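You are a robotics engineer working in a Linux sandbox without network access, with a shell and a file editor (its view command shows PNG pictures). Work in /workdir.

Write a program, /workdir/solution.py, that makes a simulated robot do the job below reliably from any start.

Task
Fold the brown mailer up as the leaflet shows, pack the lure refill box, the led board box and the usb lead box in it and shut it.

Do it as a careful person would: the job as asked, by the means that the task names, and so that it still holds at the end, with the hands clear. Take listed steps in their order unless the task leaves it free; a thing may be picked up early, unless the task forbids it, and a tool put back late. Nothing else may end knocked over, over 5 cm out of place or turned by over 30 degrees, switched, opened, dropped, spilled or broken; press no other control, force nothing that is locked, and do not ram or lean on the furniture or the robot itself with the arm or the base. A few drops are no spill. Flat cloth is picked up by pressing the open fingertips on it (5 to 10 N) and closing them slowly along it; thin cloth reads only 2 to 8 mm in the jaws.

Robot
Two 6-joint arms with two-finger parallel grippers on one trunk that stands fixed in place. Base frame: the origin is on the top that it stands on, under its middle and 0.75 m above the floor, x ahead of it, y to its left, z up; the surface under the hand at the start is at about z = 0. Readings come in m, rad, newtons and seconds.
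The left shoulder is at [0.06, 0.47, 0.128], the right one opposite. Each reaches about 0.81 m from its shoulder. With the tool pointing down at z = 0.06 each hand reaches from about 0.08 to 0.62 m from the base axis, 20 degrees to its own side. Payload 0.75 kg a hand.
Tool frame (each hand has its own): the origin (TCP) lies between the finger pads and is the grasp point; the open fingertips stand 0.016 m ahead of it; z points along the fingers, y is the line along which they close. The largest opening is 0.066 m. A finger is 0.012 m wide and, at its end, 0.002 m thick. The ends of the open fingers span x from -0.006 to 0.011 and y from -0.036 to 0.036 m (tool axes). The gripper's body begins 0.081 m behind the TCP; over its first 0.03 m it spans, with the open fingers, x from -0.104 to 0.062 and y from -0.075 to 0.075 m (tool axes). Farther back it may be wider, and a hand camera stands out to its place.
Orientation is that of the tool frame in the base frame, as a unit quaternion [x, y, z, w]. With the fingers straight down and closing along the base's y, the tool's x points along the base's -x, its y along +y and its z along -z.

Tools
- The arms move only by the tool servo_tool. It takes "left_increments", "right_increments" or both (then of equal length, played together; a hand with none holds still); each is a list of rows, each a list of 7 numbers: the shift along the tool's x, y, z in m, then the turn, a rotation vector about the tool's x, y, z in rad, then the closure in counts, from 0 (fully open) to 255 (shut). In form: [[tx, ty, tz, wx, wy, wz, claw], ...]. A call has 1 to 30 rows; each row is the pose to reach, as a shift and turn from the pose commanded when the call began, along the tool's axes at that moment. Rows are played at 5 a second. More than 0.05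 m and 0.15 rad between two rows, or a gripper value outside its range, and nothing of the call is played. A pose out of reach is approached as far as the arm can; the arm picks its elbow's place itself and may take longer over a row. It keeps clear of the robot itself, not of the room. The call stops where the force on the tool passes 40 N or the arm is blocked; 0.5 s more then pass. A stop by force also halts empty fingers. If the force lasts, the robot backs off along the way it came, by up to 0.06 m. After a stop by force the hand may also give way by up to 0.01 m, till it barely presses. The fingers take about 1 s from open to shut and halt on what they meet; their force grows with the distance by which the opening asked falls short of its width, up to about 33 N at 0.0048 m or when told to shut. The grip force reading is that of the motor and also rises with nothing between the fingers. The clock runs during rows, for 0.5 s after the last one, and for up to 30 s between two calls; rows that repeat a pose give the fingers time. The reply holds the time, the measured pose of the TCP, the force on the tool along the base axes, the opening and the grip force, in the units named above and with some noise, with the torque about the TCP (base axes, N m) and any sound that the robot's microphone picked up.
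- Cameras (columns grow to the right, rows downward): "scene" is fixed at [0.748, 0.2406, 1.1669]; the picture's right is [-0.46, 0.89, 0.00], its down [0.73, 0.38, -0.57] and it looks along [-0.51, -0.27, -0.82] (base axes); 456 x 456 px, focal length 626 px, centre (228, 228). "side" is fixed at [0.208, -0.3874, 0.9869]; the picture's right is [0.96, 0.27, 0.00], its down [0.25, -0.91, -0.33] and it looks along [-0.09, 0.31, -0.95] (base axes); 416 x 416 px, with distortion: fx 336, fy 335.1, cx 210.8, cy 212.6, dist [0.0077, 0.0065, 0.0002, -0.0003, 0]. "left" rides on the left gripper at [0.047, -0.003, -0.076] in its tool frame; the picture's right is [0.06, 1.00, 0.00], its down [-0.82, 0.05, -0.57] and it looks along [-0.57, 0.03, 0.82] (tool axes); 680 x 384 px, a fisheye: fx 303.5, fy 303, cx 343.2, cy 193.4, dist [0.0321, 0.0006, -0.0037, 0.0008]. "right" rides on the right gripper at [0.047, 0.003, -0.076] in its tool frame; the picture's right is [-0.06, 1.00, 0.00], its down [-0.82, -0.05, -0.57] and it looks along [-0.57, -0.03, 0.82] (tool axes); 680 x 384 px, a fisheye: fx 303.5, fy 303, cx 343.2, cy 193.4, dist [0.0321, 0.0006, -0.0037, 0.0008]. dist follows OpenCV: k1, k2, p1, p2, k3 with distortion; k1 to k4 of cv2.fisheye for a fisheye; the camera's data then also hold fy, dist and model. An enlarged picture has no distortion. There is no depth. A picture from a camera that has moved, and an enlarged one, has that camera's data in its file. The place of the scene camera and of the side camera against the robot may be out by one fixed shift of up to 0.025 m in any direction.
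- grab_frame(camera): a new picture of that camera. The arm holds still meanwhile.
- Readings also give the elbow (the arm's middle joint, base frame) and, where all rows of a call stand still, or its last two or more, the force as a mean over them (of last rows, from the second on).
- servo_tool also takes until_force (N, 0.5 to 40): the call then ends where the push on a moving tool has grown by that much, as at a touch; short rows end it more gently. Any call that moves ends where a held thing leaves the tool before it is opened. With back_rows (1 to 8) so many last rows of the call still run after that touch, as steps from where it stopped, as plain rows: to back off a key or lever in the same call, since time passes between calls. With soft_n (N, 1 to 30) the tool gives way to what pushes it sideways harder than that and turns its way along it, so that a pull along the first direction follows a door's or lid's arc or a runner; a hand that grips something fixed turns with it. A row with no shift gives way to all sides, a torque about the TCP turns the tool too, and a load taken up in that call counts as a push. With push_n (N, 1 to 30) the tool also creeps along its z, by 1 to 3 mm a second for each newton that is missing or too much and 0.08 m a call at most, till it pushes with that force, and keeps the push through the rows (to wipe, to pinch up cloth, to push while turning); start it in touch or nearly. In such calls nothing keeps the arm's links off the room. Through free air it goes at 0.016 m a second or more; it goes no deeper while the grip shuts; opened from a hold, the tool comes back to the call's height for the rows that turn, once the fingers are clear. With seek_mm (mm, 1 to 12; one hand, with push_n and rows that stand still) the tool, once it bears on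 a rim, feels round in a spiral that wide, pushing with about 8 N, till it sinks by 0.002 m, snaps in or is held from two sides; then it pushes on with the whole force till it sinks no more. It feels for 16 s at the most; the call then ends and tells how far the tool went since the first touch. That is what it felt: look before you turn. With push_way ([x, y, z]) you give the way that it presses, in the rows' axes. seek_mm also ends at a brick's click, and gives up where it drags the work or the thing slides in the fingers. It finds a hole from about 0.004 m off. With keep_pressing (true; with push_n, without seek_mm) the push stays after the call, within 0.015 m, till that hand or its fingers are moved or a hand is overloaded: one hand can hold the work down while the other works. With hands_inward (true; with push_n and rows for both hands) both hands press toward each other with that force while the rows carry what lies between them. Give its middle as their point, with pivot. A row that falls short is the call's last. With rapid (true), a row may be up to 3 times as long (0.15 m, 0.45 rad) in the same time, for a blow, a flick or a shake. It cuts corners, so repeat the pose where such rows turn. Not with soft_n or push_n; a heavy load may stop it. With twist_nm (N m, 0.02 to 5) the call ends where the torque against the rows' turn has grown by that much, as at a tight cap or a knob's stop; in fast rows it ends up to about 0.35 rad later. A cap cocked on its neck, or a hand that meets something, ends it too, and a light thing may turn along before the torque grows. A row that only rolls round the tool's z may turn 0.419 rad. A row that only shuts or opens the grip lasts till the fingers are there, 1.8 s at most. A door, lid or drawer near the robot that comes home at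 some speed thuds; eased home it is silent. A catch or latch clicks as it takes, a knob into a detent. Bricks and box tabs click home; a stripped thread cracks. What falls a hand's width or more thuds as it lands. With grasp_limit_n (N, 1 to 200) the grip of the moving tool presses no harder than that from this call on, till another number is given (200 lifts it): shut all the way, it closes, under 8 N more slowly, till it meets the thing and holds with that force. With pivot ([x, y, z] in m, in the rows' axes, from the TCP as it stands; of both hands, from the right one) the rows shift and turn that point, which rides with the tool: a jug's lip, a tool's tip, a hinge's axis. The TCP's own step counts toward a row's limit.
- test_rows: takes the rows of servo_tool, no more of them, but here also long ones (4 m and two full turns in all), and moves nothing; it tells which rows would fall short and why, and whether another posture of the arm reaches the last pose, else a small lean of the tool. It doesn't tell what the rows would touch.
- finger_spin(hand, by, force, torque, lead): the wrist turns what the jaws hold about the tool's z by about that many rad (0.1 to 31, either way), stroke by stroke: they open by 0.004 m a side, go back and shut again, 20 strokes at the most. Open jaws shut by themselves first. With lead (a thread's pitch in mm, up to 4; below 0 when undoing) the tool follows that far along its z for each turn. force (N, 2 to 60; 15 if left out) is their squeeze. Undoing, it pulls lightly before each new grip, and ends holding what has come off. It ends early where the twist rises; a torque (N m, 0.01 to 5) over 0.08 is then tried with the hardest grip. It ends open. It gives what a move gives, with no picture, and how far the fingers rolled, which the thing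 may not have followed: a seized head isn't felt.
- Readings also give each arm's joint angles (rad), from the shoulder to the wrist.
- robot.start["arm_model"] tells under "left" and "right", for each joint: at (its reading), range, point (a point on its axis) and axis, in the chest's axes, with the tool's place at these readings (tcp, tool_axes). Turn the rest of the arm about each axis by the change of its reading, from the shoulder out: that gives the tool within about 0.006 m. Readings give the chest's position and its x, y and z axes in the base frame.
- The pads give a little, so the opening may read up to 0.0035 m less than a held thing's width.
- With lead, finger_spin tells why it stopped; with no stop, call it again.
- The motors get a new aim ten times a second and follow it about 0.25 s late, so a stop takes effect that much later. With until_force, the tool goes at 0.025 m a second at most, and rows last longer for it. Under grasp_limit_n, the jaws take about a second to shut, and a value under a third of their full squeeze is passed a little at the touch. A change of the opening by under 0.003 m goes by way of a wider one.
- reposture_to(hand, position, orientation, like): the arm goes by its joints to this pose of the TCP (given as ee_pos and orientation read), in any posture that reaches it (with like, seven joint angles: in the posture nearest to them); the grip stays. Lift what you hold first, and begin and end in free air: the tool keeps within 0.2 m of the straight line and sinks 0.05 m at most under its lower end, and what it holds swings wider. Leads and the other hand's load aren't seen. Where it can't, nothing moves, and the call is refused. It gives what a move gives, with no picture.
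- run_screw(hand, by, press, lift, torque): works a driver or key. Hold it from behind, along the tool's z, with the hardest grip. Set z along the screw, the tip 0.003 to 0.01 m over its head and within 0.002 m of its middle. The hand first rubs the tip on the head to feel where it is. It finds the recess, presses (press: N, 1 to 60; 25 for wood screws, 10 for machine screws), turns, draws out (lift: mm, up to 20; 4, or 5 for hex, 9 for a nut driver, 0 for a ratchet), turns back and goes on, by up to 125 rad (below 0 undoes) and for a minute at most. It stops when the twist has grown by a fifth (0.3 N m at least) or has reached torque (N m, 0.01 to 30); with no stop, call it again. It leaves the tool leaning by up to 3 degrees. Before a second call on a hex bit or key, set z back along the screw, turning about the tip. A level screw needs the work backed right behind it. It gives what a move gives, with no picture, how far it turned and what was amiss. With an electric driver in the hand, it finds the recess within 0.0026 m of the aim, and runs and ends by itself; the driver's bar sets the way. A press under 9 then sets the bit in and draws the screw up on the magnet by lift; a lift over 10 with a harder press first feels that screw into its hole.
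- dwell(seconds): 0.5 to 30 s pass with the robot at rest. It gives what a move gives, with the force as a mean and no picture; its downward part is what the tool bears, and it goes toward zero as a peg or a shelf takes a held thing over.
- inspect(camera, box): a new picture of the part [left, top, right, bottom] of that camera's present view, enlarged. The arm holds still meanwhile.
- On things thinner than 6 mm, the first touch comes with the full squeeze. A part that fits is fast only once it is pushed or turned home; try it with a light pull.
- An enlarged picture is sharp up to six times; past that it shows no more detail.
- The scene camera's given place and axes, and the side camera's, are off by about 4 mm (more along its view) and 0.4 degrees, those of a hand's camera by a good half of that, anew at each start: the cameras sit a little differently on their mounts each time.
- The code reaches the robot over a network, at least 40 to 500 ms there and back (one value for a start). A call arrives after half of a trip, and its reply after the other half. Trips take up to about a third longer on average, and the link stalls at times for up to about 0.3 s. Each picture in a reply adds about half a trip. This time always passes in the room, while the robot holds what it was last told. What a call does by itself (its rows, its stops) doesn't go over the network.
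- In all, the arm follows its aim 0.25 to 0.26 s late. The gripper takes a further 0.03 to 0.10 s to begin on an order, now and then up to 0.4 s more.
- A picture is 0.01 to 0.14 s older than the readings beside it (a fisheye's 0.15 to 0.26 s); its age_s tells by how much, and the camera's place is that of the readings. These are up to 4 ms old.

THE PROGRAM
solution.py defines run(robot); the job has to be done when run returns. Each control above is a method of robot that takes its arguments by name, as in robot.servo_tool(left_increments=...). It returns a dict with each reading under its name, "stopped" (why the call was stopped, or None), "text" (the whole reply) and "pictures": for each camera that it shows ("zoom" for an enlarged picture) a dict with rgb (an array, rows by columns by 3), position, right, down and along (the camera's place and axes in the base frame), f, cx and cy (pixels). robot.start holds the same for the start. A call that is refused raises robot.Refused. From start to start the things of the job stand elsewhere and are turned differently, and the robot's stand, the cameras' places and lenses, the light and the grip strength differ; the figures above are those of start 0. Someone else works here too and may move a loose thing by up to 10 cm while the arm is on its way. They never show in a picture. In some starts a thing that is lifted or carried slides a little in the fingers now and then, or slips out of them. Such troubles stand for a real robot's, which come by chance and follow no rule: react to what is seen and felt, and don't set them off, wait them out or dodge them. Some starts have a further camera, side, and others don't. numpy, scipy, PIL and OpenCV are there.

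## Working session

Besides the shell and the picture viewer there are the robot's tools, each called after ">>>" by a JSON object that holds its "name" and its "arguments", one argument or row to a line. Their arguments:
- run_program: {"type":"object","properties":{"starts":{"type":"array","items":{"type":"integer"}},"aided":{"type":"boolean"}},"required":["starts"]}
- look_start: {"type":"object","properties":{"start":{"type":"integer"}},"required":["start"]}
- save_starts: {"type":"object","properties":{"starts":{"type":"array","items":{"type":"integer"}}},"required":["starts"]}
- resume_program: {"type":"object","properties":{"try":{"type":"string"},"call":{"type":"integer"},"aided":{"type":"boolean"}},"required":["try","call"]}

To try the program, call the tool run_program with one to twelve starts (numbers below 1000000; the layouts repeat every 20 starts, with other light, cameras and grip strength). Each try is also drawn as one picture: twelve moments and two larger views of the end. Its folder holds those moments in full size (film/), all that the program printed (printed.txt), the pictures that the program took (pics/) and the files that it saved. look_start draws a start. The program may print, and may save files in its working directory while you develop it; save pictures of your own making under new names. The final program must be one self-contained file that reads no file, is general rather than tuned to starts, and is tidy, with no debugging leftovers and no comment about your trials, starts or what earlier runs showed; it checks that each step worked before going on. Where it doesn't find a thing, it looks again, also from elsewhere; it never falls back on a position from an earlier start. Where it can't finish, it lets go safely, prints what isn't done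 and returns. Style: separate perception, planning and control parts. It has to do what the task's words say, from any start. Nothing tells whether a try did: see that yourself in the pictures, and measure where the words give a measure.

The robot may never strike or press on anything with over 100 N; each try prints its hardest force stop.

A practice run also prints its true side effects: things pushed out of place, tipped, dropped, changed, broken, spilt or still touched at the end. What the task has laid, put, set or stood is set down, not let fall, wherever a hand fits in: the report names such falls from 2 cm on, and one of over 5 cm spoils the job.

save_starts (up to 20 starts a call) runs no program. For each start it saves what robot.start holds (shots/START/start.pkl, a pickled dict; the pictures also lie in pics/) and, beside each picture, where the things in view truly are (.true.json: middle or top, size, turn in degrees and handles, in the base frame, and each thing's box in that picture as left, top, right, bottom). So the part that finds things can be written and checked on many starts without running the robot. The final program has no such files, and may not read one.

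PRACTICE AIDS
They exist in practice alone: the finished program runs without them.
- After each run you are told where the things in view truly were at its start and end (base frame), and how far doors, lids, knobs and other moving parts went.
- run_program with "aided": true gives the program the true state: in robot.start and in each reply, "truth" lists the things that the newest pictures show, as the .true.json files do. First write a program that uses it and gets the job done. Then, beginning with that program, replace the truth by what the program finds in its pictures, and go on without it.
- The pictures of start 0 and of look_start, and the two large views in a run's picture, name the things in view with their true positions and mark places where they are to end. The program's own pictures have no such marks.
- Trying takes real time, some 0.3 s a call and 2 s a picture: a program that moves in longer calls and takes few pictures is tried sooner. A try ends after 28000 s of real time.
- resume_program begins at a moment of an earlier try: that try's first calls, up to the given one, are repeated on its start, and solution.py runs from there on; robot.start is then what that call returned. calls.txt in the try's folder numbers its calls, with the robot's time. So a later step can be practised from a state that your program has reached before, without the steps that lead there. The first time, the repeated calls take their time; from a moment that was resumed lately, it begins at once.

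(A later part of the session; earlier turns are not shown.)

```bash
cd /workdir; cat src/a_geometry.py src/b_mailer.py src/c_robot.py
```

```text
"""Fold a roll-end mailer from its flat blank, pack three small boxes in it and shut it.

Lengths are in millimetres and angles in radians, unless a name or call says degrees.
Poses are 4 x 4 matrices in the robot's base frame.
"""
import functools
import heapq
import itertools
from collections import Counter, namedtuple

import cv2
import numpy as np
from scipy import ndimage, optimize, sparse
from scipy.sparse import csgraph
from scipy.spatial.distance import cdist
from scipy.spatial.transform import Rotation

# ======================================================================================
# Geometry
# ======================================================================================

X, Y, Z = np.eye(3)
rad = np.radians


def vec(*values):
    return np.array(values, float)


def unit(v):
    v = np.asarray(v, float)
    return v / (np.linalg.norm(v, axis=-1, keepdims=True) + 1e-12)


def scaled(factors, vectors):
    return np.asarray(factors)[..., None] * vectors


def ramp(values, zero, one):
    return np.clip((values - zero) / (one - zero), 0, 1)


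def wrap(angle):
    return (angle + np.pi) % (2 * np.pi) - np.pi


def turn(rotvec):
    """Rotation matrix of a rotation vector."""
    return cv2.Rodrigues(np.asarray(rotvec, float))[0]


def rotvec(R):
    return Rotation.from_matrix(R[:3, :3]).as_rotvec()


def pose(R=np.eye(3), p=(0, 0, 0)):
    T = np.eye(4)
    T[:3, :3] = R
    T[:3, 3] = p
    return T


def planar(x, y, yaw):
    return pose(turn(Z * yaw), (x, y, 0))


def heading(T):
    return np.arctan2(T[1, 0], T[0, 0])


def inverse(T):
    return pose(T[:3, :3].T, -T[:3, :3].T @ T[:3, 3])


def apply(T, points):
    return np.asarray(points, float) @ T[:3, :3].T + T[:3, 3]


def about(point, axis, angle):
    """The motion that turns space about a line."""
    R = turn(np.asarray(axis) * angle)
    return pose(R, point - R @ point)


def nudged(T, step):
    """T shifted by step[:3] and turned about its own origin by step[3:], in base axes."""
    return pose(turn(step[3:]) @ T[:3, :3], T[:3, 3] + step[:3])


def blend(A, B, share):
    return nudged(A, share * difference(A, B))


def difference(A, B):
    return np.concatenate([B[:3, 3] - A[:3, 3], rotvec(B[:3, :3] @ A[:3, :3].T)])


def axes(z, y):
    """Orientation with this z axis and its y axis as near to y as can be."""
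    z = unit(z)
    y = unit(y - z * (y @ z))
    return np.column_stack([np.cross(y, z), y, z])


class Polygon:
    """A convex figure in the plane."""

    def __init__(self, points):
        self.outline = cv2.convexHull(np.array(points, np.float32))[:, 0].astype(float)
        sides = unit(np.roll(self.outline, -1, 0) - self.outline)
        self.normals = np.column_stack([sides[:, 1], -sides[:, 0]])
        self.offsets = np.sum(self.normals * self.outline, 1)

    def beyond(self, xy):
        """How far points lie outside it (negative inside)."""
        return (xy @ self.normals.T - self.offsets).max(-1)


# ======================================================================================
# The mailer: a tree of stiff panels joined by creases
# ======================================================================================
# Mailer frame: origin under the middle of the floor, x to the right, y toward the lid.

CARD = 3.0
FRONT_Y, BACK_Y, LID_Y, TUCK_Y, TUCK_END = -56.5, 56.5, 119.5, 229.1, 285.4
OUTER_X, TOP_X, INNER_X, INNER_END = 93.3, 156.5, 163.2, 223.7
EAR_X, EAR_END, WING_X, WING_END = 90.0, 142.0, 82.0, 135.8
WALL = 63.0


class Panel(Polygon):
    """A convex piece of card, given where it lies in the flat blank."""

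    def __init__(self, parent, hinge, outward, outline):
        super().__init__(outline)
        self.parent = parent
        self.hinge = vec(*hinge, CARD / 2)
        self.outward = vec(*outward, 0)
        self.axis = np.cross(self.outward, Z)
        self.length = np.max((self.outline - hinge) @ outward)


def make_panels():
    def both_x(half):
        return half + [(-x, y) for x, y in half[::-1]]

    def both_y(half):
        return half + [(x, -y) for x, y in half[::-1]]

    panels = {
        "floor": Panel(None, (0, 0), (0, 1), both_x([(OUTER_X, FRONT_Y), (OUTER_X, BACK_Y)])),
        "front": Panel("floor", (0, FRONT_Y), (0, -1), both_x([(EAR_X, FRONT_Y), (EAR_X, FRONT_Y - WALL)])),
        "back": Panel("floor", (0, BACK_Y), (0, 1), both_x([(EAR_X, BACK_Y), (EAR_X, LID_Y)])),
        "lid": Panel("back", (0, LID_Y), (0, 1), both_x([(WING_X, LID_Y), (WING_X, TUCK_Y)])),
        "tuck": Panel("lid", (0, TUCK_Y), (0, 1), both_x(
            [(77.2, TUCK_Y), (77.2, 263.5), (75.5, 272), (70.7, 279), (63.5, 283.7), (55, TUCK_END)])),
    }
    ear = [(EAR_X, 60.3), (138, 60.3), (EAR_END, 64), (EAR_END, 101.5), (117.5, 115.5), (EAR_X, 117.3)]
    wing = [(WING_X, 122), (90, 123), (98, 126.5), (109, 134), (118, 143), (127, 154), (WING_END, 168),
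            (WING_END, 203), (WING_X, 221.5)]
    for s in (-1, 1):
        def add(name, parent, x, outline):
            panels[name, s] = Panel(parent, (s * x, 0), (s, 0), [(s * u, v) for u, v in outline])

        add("front ear", "front", EAR_X, [(x, -y) for x, y in ear])
        add("back ear", "back", EAR_X, ear)
        add("wing", "lid", WING_X, wing)
        add("outer", "floor", OUTER_X, both_y([(OUTER_X, 57.5), (TOP_X, 57.5)]))
        add("top", ("outer", s), TOP_X, both_y([(TOP_X, 53.7), (INNER_X, 53.7)]))
        add("inner", ("top", s), INNER_X, both_y([(INNER_X, 53.7), (INNER_END, 50.7)]))
    return panels


PANELS = make_panels()
NAMES = list(PANELS)
CREASES = NAMES[1:]


class Mailer:
    """Where the mailer stands and how far each crease is folded."""

    def __init__(self, place, folds=None):
        self.place = place
        self.folds = dict(folds or dict.fromkeys(CREASES, 0.0))

    def folded(self, changes):
        return Mailer(self.place, {**self.folds, **changes})

    def moved(self, place):
        return Mailer(place, self.folds)

    def offset(self, other):
        """About how far the other stands from this one, at the floor's corners."""
        step = difference(self.place, other.place)
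        return np.linalg.norm(step[:3]) + 100 * np.linalg.norm(step[3:])

    def frames(self):
        """For each panel, the motion from the flat blank to where it is now."""
        frames = {"floor": self.place}
        for name in CREASES:
            panel = PANELS[name]
            frames[name] = frames[panel.parent] @ about(panel.hinge, panel.axis, self.folds[name])
        return frames


# ======================================================================================
# The robot: kinematics and shape
# ======================================================================================

SHOULDERS = {"left": vec(60, 470, 128), "right": vec(60, -470, 128)}
OTHER = {"left": "right", "right": "left"}
UPPER_ARM, FOREARM, HAND, CROOK = 305.9, 300.0, 199.7, 0.1974
JOINT_LOW = vec(-2.2, -1.3, 0.38, -2.75, 0.22, -2.85)
JOINT_HIGH = vec(2.2, 1.17, 2.85, 2.75, 2.1, 2.85)
OPEN, TIP, TIP_X = 66.0, 16.0, 1.7
CAMERA_AT, CAMERA_LOOKS = vec(47, 0, -76), vec(-0.57, 0, 0.82)


def spin(axis, angles):
    """A stack of rotations about the y (1) or z (2) axis."""
    i, j = (axis + 1) % 3, (axis + 2) % 3
    R = np.zeros(np.shape(angles) + (3, 3))
    R[..., axis, axis] = 1
    R[..., i, i] = R[..., j, j] = np.cos(angles)
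    R[..., j, i] = np.sin(angles)
    R[..., i, j] = -R[..., j, i]
    return R


def stack_poses(R, p):
    T = np.zeros(np.broadcast_shapes(R.shape[:-2], p.shape[:-1]) + (4, 4))
    T[..., :3, :3], T[..., :3, 3], T[..., 3, 3] = R, p, 1
    return T


def links(q):
    """Tool pose, elbow, wrist and joint axes in the shoulder's frame, for any stack of joint angles."""
    q = np.moveaxis(np.asarray(q), -1, 0)
    waist = spin(2, q[0])
    elbow = UPPER_ARM * (waist @ spin(1, q[1] + CROOK))[..., 2]
    fore = waist @ spin(1, q[1] + q[2])
    wrist = elbow + FOREARM * fore[..., 2]
    rolled = fore @ spin(2, q[3])
    R = rolled @ spin(1, q[4]) @ spin(2, q[5])
    hinges = [waist[..., 2], waist[..., 1], waist[..., 1], fore[..., 2], rolled[..., 1], R[..., 2]]
    return stack_poses(R, wrist + HAND * R[..., 2]), elbow, wrist, hinges


def solve_joints(T):
    """Joint angles for tool poses in the shoulder's frame; too far a pose gives a straight elbow."""
    w = T[..., :3, 3] - HAND * T[..., :3, 2]
    out = np.hypot(w[..., 0], w[..., 1])
    bend = np.arccos(np.clip((out ** 2 + w[..., 2] ** 2 - UPPER_ARM ** 2 - FOREARM ** 2)
                             / (2 * UPPER_ARM * FOREARM), -1, 1))
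    lean = np.arctan2(out, w[..., 2]) - np.arctan2(FOREARM * np.sin(bend), UPPER_ARM + FOREARM * np.cos(bend))
    waist = np.arctan2(w[..., 1], w[..., 0])
    Q = np.swapaxes(spin(2, waist) @ spin(1, lean + bend), -1, -2) @ T[..., :3, :3]
    return np.stack([waist, lean - CROOK, bend + CROOK, np.arctan2(Q[..., 1, 2], Q[..., 0, 2]),
                     np.arccos(np.clip(Q[..., 2, 2], -1, 1)), np.arctan2(Q[..., 2, 1], -Q[..., 2, 0])], -1)


def joint_room(q):
    """How far the joint that is nearest to the end of its working range is from it."""
    return np.minimum(q - JOINT_LOW, JOINT_HIGH - q).min(-1)


class Chain:
    """One arm as it truly is: errors of the joints' zeros, of its base and of its camera's mount."""

    SPREAD = vec(.02, .015, .015, .08, .04, .05, 5, 5, 3, .007, .007, .002, 2.5, 2.5, 2.5, .005, .005, .005)

    def __init__(self, side, errors=np.zeros(18)):
        self.side, self.errors = side, errors
        self.zeros = errors[:6]
        self.nominal = pose(p=SHOULDERS[side])
        self.base = nudged(self.nominal, errors[6:12])

    def tool(self, q):
        return self.base @ links(q)[0]

    def joints(self, T):
        return solve_joints(inverse(self.base) @ T)

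    def camera(self, read_q, read_pose):
        """The true pose of the hand's camera, from the joints and camera pose as they were read."""
        mount = inverse(self.nominal @ links(read_q)[0]) @ read_pose
        return self.tool(read_q + self.zeros) @ nudged(mount, self.errors[12:])

    def spheres(self, q):
        """Centres of the balls that cover upper arm and forearm; their radii are ARM_RADII."""
        _, elbow, wrist, _ = links(q)
        shares = np.linspace(0.2, 1, 7)[:, None]
        elbow, wrist = elbow[..., None, :], wrist[..., None, :]
        return apply(self.base, np.concatenate([shares * elbow, elbow + shares * (wrist - elbow)], -2))


ARM_RADII = vec(55, 50, 45, 45, 55, 65, 65, 50, 45, 45, 45, 45, 45, 45)


class Frustum:
    """A convex piece of the hand between two rectangles (x from, x to, y from, y to, depth behind the tips)."""

    def __init__(self, near, far):
        ends = [[(x, y, TIP - s) for x, y in ((x0, y0), (x1, y0), (x1, y1), (x0, y1))] for x0, x1, y0, y1, s in (near, far)]
        a, b = np.array(ends, float)
        self.corners = np.vstack([a, b])
        flanks = np.cross(b - a, np.roll(a, -1, 0) - a)
        self.normals = np.vstack([unit(flanks), Z, -Z])
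        self.offsets = np.sum(self.normals * np.vstack([a, a[0], b[0]]), 1)
        rims = np.vstack([a, (a + np.roll(a, -1, 0)) / 2]), np.vstack([b, (b + np.roll(b, -1, 0)) / 2])
        self.skin = np.vstack([rims[0] + share * (rims[1] - rims[0]) for share in (0, 0.5, 1)])


FINGERS = [Frustum(*[(x0, x1, *sorted((0, s * y)), depth) for x0, x1, y, depth in ends])
           for s in (-1, 1) for ends in (((-4.3, 7.7, 2.3, 0), (-28, 30, 25, 60)), ((-28, 30, 25, 60), (-26, 26, 36, 97)))]
FINGER_SIDES = vec(-1, -1, 1, 1)
PALM = [Frustum((-24, 24, -75, 75, 95), (-28, 28, -60, 60, 140)),
        Frustum((-30, 30, -38, 38, 140), (-30, 30, -38, 38, 215)),
        Frustum((28, 64, -18, 18, 78), (20, 64, -18, 18, 125)),
        Frustum((-108, -55, -25, 25, 102), (-116, -28, -25, 25, 160))]
PIECES = FINGERS + PALM
PIECE_SLIDES = np.concatenate([FINGER_SIDES / 2, np.zeros(len(PALM))])[:, None] * Y
PIECE_NORMALS = np.array([piece.normals for piece in PIECES])
PIECE_OFFSETS = np.array([piece.offsets for piece in PIECES])
PIECE_CORNERS = np.array([piece.corners for piece in PIECES])
PIECE_SKINS = np.array([piece.skin for piece in PIECES])


POLE_LOW, POLE_HIGH, POLE_RADIUS, FOOT_RADIUS = vec(0, 0, 95), vec(-240, 0, 800), 20.0, 47.0
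BASE_RADIUS, PLATE_RADIUS = 72.0, 108.0


def piece_offsets(opening):
    return PIECE_OFFSETS + opening * np.sum(PIECE_NORMALS * PIECE_SLIDES[:, None], -1)


def hand_skin(T, opening):
    """Points on the hand's surface, by piece, for any stack of tool poses."""
    local = PIECE_SKINS + np.asarray(opening)[..., None, None, None] * PIECE_SLIDES[:, None]
    return local @ np.swapaxes(T[..., None, :3, :3], -1, -2) + T[..., None, None, :3, 3]


def hand_lows(T, opening):
    """The height of the lowest corner of each piece of the hand, for a row of tool poses."""
    return ((PIECE_CORNERS + opening * PIECE_SLIDES[:, None]) @ T[:, 2, :3].T).min(1).T + T[:, 2, 3:]


def hand_distances(T, opening, points):
    """For each piece of the hand and each point, about how far they are apart (negative inside)."""
    normals = PIECE_NORMALS @ T[:3, :3].T
    offsets = (piece_offsets(opening) + normals @ T[:3, 3]).astype(np.float32)
    heights = normals.reshape(-1, 3).astype(np.float32) @ points.T.astype(np.float32)
    return (heights.reshape(*offsets.shape, -1) - offsets[..., None]).max(1)


class Body:
    """An arm in a row of postures."""

    def __init__(self, chain, q, openings):
        self.tools, self.balls = chain.tool(q), chain.spheres(q)
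        self.openings = np.broadcast_to(openings, len(q))
        self.skins = hand_skin(self.tools, self.openings).reshape(len(q), -1, 3)

    def gaps(self, other):
        """For each posture, the gap to the other arm in its only one."""
        skin, balls = other.skins[0], other.balls[0]
        gaps = np.minimum.reduce([
            (cdist(self.balls.reshape(-1, 3), balls) - ARM_RADII).min(1).reshape(self.balls.shape[:2]) - ARM_RADII,
            cdist(self.balls.reshape(-1, 3), skin[::3]).min(1).reshape(self.balls.shape[:2]) - ARM_RADII]).min(1)
        coarse = self.skins[:, ::3]
        gaps = np.minimum(gaps, (cdist(coarse.reshape(-1, 3), balls) - ARM_RADII).reshape(len(gaps), -1).min(1))
        near = np.linalg.norm((self.tools - other.tools) @ vec(0, 0, -90, 1), axis=1) < 330
        for i in np.flatnonzero(near):
            gaps[i] = min(gaps[i], hand_distances(self.tools[i], self.openings[i], skin).min(),
                          hand_distances(other.tools[0], other.openings[0], self.skins[i]).min())
        return gaps
```

```bash
cd /workdir; cat src/e_planning.py src/e_tslides.py src/e_umoves.py
```

```text
# ======================================================================================
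# Planning
# ======================================================================================

NO_FORCE = np.zeros(3)
Key = namedtuple("Key", "tool opening force squeeze", defaults=(NO_FORCE, 0.0))


def dense(keys, stride, swivel):
    """The keys with more put between them, so that no step shifts or turns the tool by more than given."""
    out = [keys[0]]
    for a, b in zip(keys, keys[1:]):
        step = difference(a.tool, b.tool)
        count = int(np.ceil(max(np.linalg.norm(step[:3]) / stride, np.linalg.norm(step[3:]) / swivel,
                                np.linalg.norm(b.force - a.force) / 5, abs(b.opening - a.opening) / (5 if b.force.any() else 9), 1e-3)))
        for share in np.arange(1, count + 1) / count:
            out.append(Key(nudged(a.tool, share * step), *(u + share * (v - u) for u, v in zip(a[1:], b[1:]))))
    return out


def joint_path(waypoints, stride, swivel):
    """Joint angles along straight lines in joint space, spaced by the tool's shift and turn."""
    out = [waypoints[0]]
    for a, b in zip(waypoints, waypoints[1:]):
        shares = np.linspace(0, 1, 41)
        T = links(a + shares[:, None] * (b - a))[0]
        shift = np.linalg.norm(np.diff(T[:, :3, 3], axis=0), axis=1)
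        angle = np.arccos(np.clip((np.sum(T[1:, :3, :3] * T[:-1, :3, :3], (1, 2)) - 1) / 2, -1, 1))
        length = np.cumsum([0, *np.maximum(np.maximum(shift / stride, angle / swivel), np.abs(b - a).max() / 40 / 0.15)])
        count = max(1, int(np.ceil(length[-1])))
        out += [a + share * (b - a) for share in np.interp(np.arange(1, count + 1) / count * length[-1], length, shares)]
    return np.array(out)


def openings_along(path, first, last):
    """On a way through the air the jaws shut at once, but open only from halfway on."""
    return np.where(np.arange(len(path)) < len(path) // 2, min(first, last), last).astype(float)


def make_card_points(spacing=7.0):
    """Points that cover the blank, and the panel of each."""
    grid = np.stack(np.meshgrid(np.arange(-224, 225, spacing), np.arange(-119, 286, spacing)), -1).reshape(-1, 2)
    points, panels = [EDGES.point], [EDGES.panel]
    for index, panel in enumerate(PANELS.values()):
        inside = np.vstack([grid[panel.beyond(grid) < -2], panel.outline])
        points.append(np.column_stack([inside, np.full(len(inside), CARD / 2)]))
        panels.append(np.full(len(inside), index))
    return np.vstack(points), np.concatenate(panels)


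CARD_POINTS, CARD_PANELS = make_card_points()


def card_points(frames):
    T = np.array([frames[name] for name in NAMES])[CARD_PANELS]
    return np.einsum("nij,nj->ni", T[:, :3, :3], CARD_POINTS) + T[:, :3, 3]


def box_gap(points, half):
    excess = np.abs(points) - half
    return np.linalg.norm(np.maximum(excess, 0), axis=-1) + np.minimum(excess.max(-1), 0)


def post_gap(points, centre, radius, height):
    return np.maximum(np.linalg.norm(points[..., :2] - centre[:2], axis=-1) - radius, points[..., 2] - height)


class Room:
    """The things that stay where they are. Gaps are measured from any stack of points."""

    CELL, CORNER, CELLS = 6.0, vec(-300, -620, 3), (190, 207, 60)

    def __init__(self, blank, board, leaflet, hands):
        """The table is only trusted under the hands' first places and a little beyond what stands on it."""
        self.board, self.leaflet = board, leaflet
        corners = vec((-1, -1, 0), (-1, 1, 0), (1, 1, 0), (1, -1, 0)) / 2
        feet = [apply(blank, EDGES.point), apply(board, corners * BOARD_SIZE), apply(leaflet, corners * LEAFLET_SIZE),
                0.93 * np.array(hands), *(shoulder + corners * 2 * BASE_RADIUS for shoulder in SHOULDERS.values())]
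        self.table = Polygon(np.vstack(feet)[:, :2])
        self.table.offsets += 40

    @staticmethod
    def pole_gap(points):
        way = unit(POLE_HIGH - POLE_LOW)
        offset = points - POLE_LOW
        shaft = np.linalg.norm(offset - np.maximum(offset @ way, 0)[..., None] * way, axis=-1) - POLE_RADIUS
        return np.minimum(shaft, post_gap(points, POLE_LOW, FOOT_RADIUS, POLE_LOW[2]))

    @staticmethod
    def base_gap(points):
        points = np.concatenate([points[..., :1], np.abs(points[..., 1:2]), points[..., 2:]], -1)
        shoulder = SHOULDERS["left"]
        return np.minimum.reduce([post_gap(points, shoulder, BASE_RADIUS, 170), post_gap(points, shoulder, PLATE_RADIUS, 25),
                                  box_gap(points - (shoulder * vec(1, 1, 0) - 135 * X), vec(75, 55, 75))])

    def things_gap(self, points):
        local = apply(inverse(self.board), points)
        board = np.minimum(box_gap(local, BOARD_SIZE * vec(0.5, 0.5, 1)), box_gap(local, vec(52, 128, 30)))
        local = apply(inverse(self.leaflet), points)
        slope = (local + LEAFLET_SIZE[1] / 2 * Y) @ unit(vec(0, -LEAFLET_SIZE[2], LEAFLET_RUN))
        return np.minimum(board, np.maximum(box_gap(local, LEAFLET_SIZE * vec(0.5, 0.5, 1)), slope) - 10)

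    def gap(self, points):
        """The robot keeps some distance from itself, which counts as part of it."""
        return np.minimum(np.minimum(self.pole_gap(points), self.base_gap(points)) - 15, self.things_gap(points))

    def fields(self):
        """The gap on a grid, for a hand and for card. Card that lies flat passes under the robot's feet."""
        points = np.moveaxis(np.indices(self.CELLS, np.float32), 0, -1) * self.CELL + self.CORNER
        pole, base, things = (np.array([gap(layer) for layer in points], np.float32)
                              for gap in (self.pole_gap, self.base_gap, self.things_gap))
        for_hand = np.minimum(np.minimum(pole, base) - 15, things)
        pole[:, :, 0], base[:, :, 0] = np.inf, base[:, :, 0] + 45
        return {"hand": for_hand, "card": np.minimum(np.minimum(pole, base), things)}

    def coarse_gap(self, points, of="hand"):
        cells = np.moveaxis((points - self.CORNER) / self.CELL + 0.5, -1, 0).astype(int)
        return self.fields[of].ravel()[np.ravel_multi_index(cells, self.CELLS, mode="clip")]

    def card_gap(self, places, points):
        """For a stack of places: how far these points of the mailer are from the fixed things."""
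        points = points[np.unique(np.round(points / 22), axis=0, return_index=True)[1]]
        return np.concatenate([self.coarse_gap(points @ np.swapaxes(part[:, :3, :3], 1, 2) + part[:, None, :3, 3], "card").min(1)
                               for part in np.array_split(places, len(places) // 1000 + 1)])

    def support(self, places, spots):
        """For a stack of places: how far these spots of the mailer's plane lie within the table's rim."""
        xy = spots @ np.swapaxes(places[:, :2, :2], 1, 2) + places[:, None, :2, 3]
        return -self.table.beyond(xy).max(1)

    def arm_gap(self, chain, q, opening, coarse=False):
        """For a stack of postures: how far hand and arm are from the fixed things."""
        skin, balls = hand_skin(chain.tool(q), opening), chain.spheres(q)
        arm = np.minimum(np.minimum(self.pole_gap(balls) - 15, self.things_gap(balls)), balls[..., 2]) - ARM_RADII
        return np.minimum((self.coarse_gap if coarse else self.gap)(skin).min((-1, -2)), arm.min(-1))


class Surroundings:
    """All that one arm has to keep clear of while it travels: room, table, card and the other arm."""

    def __init__(self, chain, room, card, other):
        self.chain, self.room, self.card, self.other = chain, room, card, other

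    def gaps(self, path, opening):
        body = Body(self.chain, path, opening)
        gaps = np.minimum.reduce([self.room.arm_gap(self.chain, path, opening), body.skins[..., 2].min(1), body.gaps(self.other) - 32])
        for i, (T, opening, balls) in enumerate(zip(body.tools, body.openings, body.balls)):
            gaps[i] = min(gaps[i], hand_distances(T, opening, self.card).min(),
                          (cdist(self.card[::5], balls[6:]) - ARM_RADII[6:]).min())
        return gaps

    def passable(self, waypoints, openings, ends, clearance):
        """Whether the way keeps so far clear; near its ends it may be as tight as they are."""
        for stride in (70, 20):
            path = joint_path(waypoints, stride, stride / 200)
            travel = np.cumsum([0, *np.linalg.norm(np.diff(self.chain.tool(path)[:, :3, 3], axis=0), axis=1)])
            needed = np.minimum(ends[0] + clearance / 170 * travel, ends[1] + clearance / 170 * (travel[-1] - travel)) - 3
            if np.any(self.gaps(path, openings_along(path, *openings)) < np.minimum(needed, clearance)):
                return False
        return True

    def route(self, start, goal, openings, clearance):
        """Waypoints in joint space from start to goal, or None."""
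        ends = self.gaps(np.array([start, goal]), vec(min(openings), openings[1]))
        rng = np.random.default_rng(0)

        def drawn_off(q, up, back):
            T = self.chain.tool(q)
            return np.clip(self.chain.joints(nudged(T, vec(*(up * Z - back * T[:3, 2]), 0, 0, 0))), JOINT_LOW, JOINT_HIGH)

        def ways_out(q):
            tucked = q - vec(0, 0.45, -0.3, 0, 0, 0)
            return [[], [drawn_off(q, 60, 0)], [drawn_off(q, 30, 60)], [drawn_off(q, 150, 0)], [drawn_off(q, 90, 90)],
                    [drawn_off(q, 40, 30), np.clip(tucked, JOINT_LOW, JOINT_HIGH)]]

        options = [a + b[::-1] for a in ways_out(start) for b in ways_out(goal)]
        for _ in range(90):
            high = (start + goal) / 2 + rng.normal(0, [0.5, 0.2, 0.3, 0.4, 0.3, 0.5]) - vec(0, 0.6, 0, 0, 0, 0)
            a, b = (ways_out(q)[rng.integers(6)] for q in (start, goal))
            options.append(a + [np.clip(high, JOINT_LOW, JOINT_HIGH)] + b[::-1])
        options = [[start, *vias, goal] for vias in options]
        for waypoints in sorted(options, key=lambda w: np.abs(np.diff(w, axis=0) * vec(2, 2, 2, 1, 1, 0.6)).max(1).sum()):
            if self.passable(waypoints, openings, ends, clearance):
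                return waypoints[1:]
        return None


def viewpoints(chain, target, distances, tilts, count, rng):
    """Postures in which the hand's camera looks at the target."""
    azimuth, roll = rng.uniform(-np.pi, np.pi, (2, count))
    tilt = rad(rng.uniform(*tilts, count))
    camera = spin(2, azimuth) @ spin(1, np.pi - tilt) @ spin(2, roll)
    R = camera @ turn(Y * np.arctan2(-CAMERA_LOOKS[0], CAMERA_LOOKS[2]) * 0.75)
    eye = target - rng.uniform(*distances, (count, 1)) * camera[..., 2]
    q = chain.joints(stack_poses(R, eye - R @ CAMERA_AT))
    return q[joint_room(q) > 0.05]


class Slides:
    """All places to which the mailer can be slid, on a grid through where it stands.

    It is led by its front wall; while that is too low to be pinched, it is dragged by a fingertip and cannot be turned.
    """

    STRIDE, TURNS, REGRIP = 20.0, 36, 400.0

    def __init__(self, shape, place, chains, room):
        self.chains, self.room = chains, room
        xs, ys = (np.arange(low, high, self.STRIDE) + (at - low) % self.STRIDE
                  for at, low, high in zip(place[:2, 3], (0, -330), (480, 330)))
        x, y, yaw = np.meshgrid(xs, ys, heading(place) + np.arange(self.TURNS) * 2 * np.pi / self.TURNS, indexing="ij")
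        self.places = stack_poses(spin(2, yaw), np.stack([x, y, 0 * x], -1)).reshape(-1, 4, 4)
        start = np.abs(self.places - place).sum((1, 2)).argmin()
        gaps = room.card_gap(self.places, card_points(shape.frames))
        support = room.support(self.places, PANELS["floor"].outline)
        free = np.flatnonzero((gaps >= min(gaps[start] - 3, 12)) & (support >= min(support[start] - 3, 0)))
        self.dragged = shape.degrees("front") < 44
        if self.dragged:
            self.strokes = presses(shape, (-40, 40), [20], 9, [0], range(0, 360, 120))
        else:
            self.strokes = pinches(shape, "front", (-40, 40), [shape], [], (-30, 0, 30))
        self.grips = list(itertools.product(chains, filter(self.strokes.sound, range(len(self.strokes.ways)))))
        nodes = np.full((len(self.grips) + 1, x.size), -1)
        nodes[-1, free] = 0
        for layer, (side, index) in zip(nodes, self.grips):
            q = chains[side].joints(self.places[free] @ self.strokes.tools[index, [0, 2], None])
            able = np.flatnonzero(joint_room(q).min(0) > 0.04)
            layer[free[able[room.arm_gap(chains[side], q[1, able], 30.0, coarse=True) > 10]]] = 0
        self.layers, self.cells = np.nonzero(nodes == 0)
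        nodes[self.layers, self.cells] = np.arange(len(self.cells))
        self.resting = nodes[-1]
        graph = self.graph(nodes.reshape(-1, *x.shape), 1 + 2 * ramp(gaps, 35, 10))
        self.lengths, self.before = csgraph.dijkstra(graph, directed=False, indices=self.resting[start], return_predecessors=True)

    def graph(self, nodes, tightness):
        """Edges between neighbouring places under one grip, and from each grip to the mailer at rest."""
        held, edges = nodes[:-1], []
        steps = list(itertools.product((-1, 0, 1), (-1, 0, 1), [0] if self.dragged else (-1, 0, 1)))
        for step in steps[len(steps) // 2 + 1:]:
            padded = np.pad(held, ((0, 0), (1, 1), (1, 1), (0, 0)), constant_values=-1)
            edges.append((np.roll(padded, step, (1, 2, 3))[:, 1:-1, 1:-1], self.STRIDE * np.linalg.norm(step)))
        costs = vec(*(self.REGRIP / 2 + 100 * self.strokes.costs[index] for _, index in self.grips))[:, None, None, None]
        edges.append((np.broadcast_to(nodes[-1], held.shape), costs))
        a, b, weights = [], [], []
        for neighbours, cost in edges:
            linked = (held >= 0) & (neighbours >= 0)
            a.append(held[linked])
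            b.append(neighbours[linked])
            weights.append(np.broadcast_to(cost, held.shape)[linked] * tightness[self.cells[a[-1]]])
        return sparse.csr_matrix((np.concatenate(weights), (np.concatenate(a), np.concatenate(b))), (len(self.cells),) * 2)

    def toward(self, step, limit):
        """The first grip and its row of places on the way to where the step costs less than the limit, or None."""
        cells = np.flatnonzero(self.resting >= 0)
        cells = cells[np.isfinite(self.lengths[self.resting[cells]]) & (self.lengths[self.resting[cells]] > 0)]
        cells = cells[step.room_left(self.room, self.places[cells]) > 12]
        cells = np.random.default_rng(0).permutation(cells)[:3000]
        if not len(cells):
            return None
        efforts = self.lengths[self.resting[cells]] / 900
        hopes = step.promise(self.chains, self.places[cells]) + efforts
        found = []
        for _ in range(40):
            i = hopes.argmin()
            if not np.isfinite(hopes[i]) or len(found) == 4:
                break
            place = self.places[cells[i]]
            plan = step.choose(self.chains, self.room, place, margin=6)
            if plan and plan.cost < limit:
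                found.append((plan.cost + efforts[i], cells[i]))
            apart = np.linalg.norm((self.places[cells] - place)[:, :2] @ np.diag([140, 0, 0, 1.0]), axis=(1, 2))
            hopes = np.where(apart < 40, np.inf, hopes + 0.5 * ramp(apart, 130, 40) * (plan is None))
        if not found:
            return None
        way = [self.resting[min(found)[1]]]
        while self.before[way[-1]] >= 0:
            way.append(self.before[way[-1]])
        way = list(itertools.takewhile(lambda node: self.layers[node] < len(self.grips), way[-2::-1]))
        (side, index), places = self.grips[self.layers[way[0]]], self.places[self.cells[way]]
        return Choice(0, side, self.strokes, index, self.chains[side].joints(places[0] @ self.strokes.tools[index])), places


# ---- What is to be done next, by the leaflet's order ----

SIDES = (-1, 1)
EARS = [(ear, s) for ear in ("back ear", "front ear") for s in SIDES]
Move = namedtuple("Move", "name crease step")


def side_holds(shape, push):
    """Holds on the flat side walls, far enough back to keep the floor from tipping over its front edge."""
    return presses(shape, (-158, -145, -115, 115, 145, 158), (0, 24, 46), push, (0, 24, 36, 48))


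def lifting(shape, tries, name):
    """Raise a panel from the table with one hand. The fingers keep off the front's notch and the inner walls' tabs."""
    places = (-62, -30, 30, 62) if name == "front" else (-35, 0, 35) if name == "tuck" else (0,)
    flat = (10 if name[0] == "top" else 13) + (0, 3, -2)[tries % 3]
    lean, grip = (45, 25) if shape.degrees(name) > 32 else (52, flat if shape.degrees(name) < 6 else 16)
    return Step(scissors(shape, name, places, lean, grip))


def overfolding_front(shape, tries):
    return Step(cracks(shape, "front", (-45, 0, 45), min(146 + 4 * tries, 154)))


def lifting_lid(shape, tries):
    """Lead the lid up by its tuck flap; a light pull keeps it straight, so that the back wall's crease gives."""
    tuck, top = max(shape.degrees("tuck"), 44), 100
    way = [shape.but({"back": back, "lid": lid, "tuck": flap})
           for back, lid, flap in ((0, 0, tuck), (15, 6, tuck - 5), (35, 10, tuck - 20), (55, 12, 10), (78, 13, 5), (top, 14, 0))]
    back = [shape.but({"back": back, "lid": 4, "tuck": flap}) for back, flap in ((80, 10), (settled(top), 15))]
    way = way[:1] + [led for led in way[1:] if led.degrees("back") > shape.degrees("back")]
    way[0] = way[0].but({"back": shape.degrees("back"), "lid": shape.degrees("lid")})
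    return Step(pinches(shape, "tuck", (0, -40, 40), way, back, pull=2), side_holds(shape, 18))


def overfolding_back(shape, tries):
    return Step(pushes(shape, "back", min(147 + 2 * tries, 151), "lid", 22, (-58, 58), (44, 58, 72), wait=10), side_holds(shape, 16))


def folding_ear(shape, tries, name):
    """Push an ear well in; the side wall does the rest as it rises. A back ear has to be reached round the lid's wing."""
    ear, s = name
    if ear == "front ear":
        strokes = pushes(shape, name, min(135 + 8 * tries, 155), name, 38, [s * (BACK_Y + 24)], (12, 26, 40, 54))
    else:
        strokes = pushes(shape, name, min(125 + 6 * tries, 137), name, 44, [-s * (BACK_Y + 39)], (36, 43, 50, 58))
    return Step(strokes, presses(shape, -s * vec(0, 60, 120), (-25, 25), 16))


def rolling(shape, tries, s):
    return Step(rolls(shape, s), presses(shape, -s * vec(38, 48, 56), (-22, -8, 8, 22), 17, (0, 8, 16, 26)))


def bend(shape, s):
    return shape.degrees(("top", s)) + shape.degrees(("inner", s))


def is_rolled(shape, s):
    return shape.degrees(("outer", s)) > 80 and bend(shape, s) > 165


def wall_moves(shape, tries):
    """The moves of which one is due for the walls to stand; none when they do. tries counts the moves by name."""
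    def short(crease, name, degrees, leeway=1.5):
        return shape.degrees(crease) < degrees - leeway * tries[name, crease]

    def move(name, crease, step, *more):
        return Move((name, crease), crease, lambda shape: step(shape, tries[name, crease], *more))

    if all(shape.degrees(ear) < 45 for ear in EARS):
        if short("front", "lift", 58):
            return [move("lift", "front", lifting, "front")]
        if short("front", "overfold", 84, 8):
            return [move("overfold", "front", overfolding_front)]
        ends = [("top", s) for s in SIDES if bend(shape, s) < 18 - 0.4 * tries["lift", ("top", s)]]
        if ends := ends + ["tuck"] * (shape.degrees("back") < 15 and short("tuck", "lift", 26, 0.4)):
            return [move("lift", end, lifting, end) for end in ends]
        if short("back", "lift", 42):
            return [move("lift", "back", lifting_lid)]
        if short("back", "overfold", 84, 6):
            return [move("overfold", "back", overfolding_back)]
    open_sides = [s for s in SIDES if not is_rolled(shape, s)]
    loose = [ear for ear in EARS if ear[1] in open_sides and short(ear, "fold", 62)]
    if loose:
        return [move("fold", ear, folding_ear, ear) for ear in loose if ear[0] == "back ear" or ("back ear", ear[1]) not in loose]
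    return [move("roll", ("inner", s), rolling, s) for s in open_sides]
```

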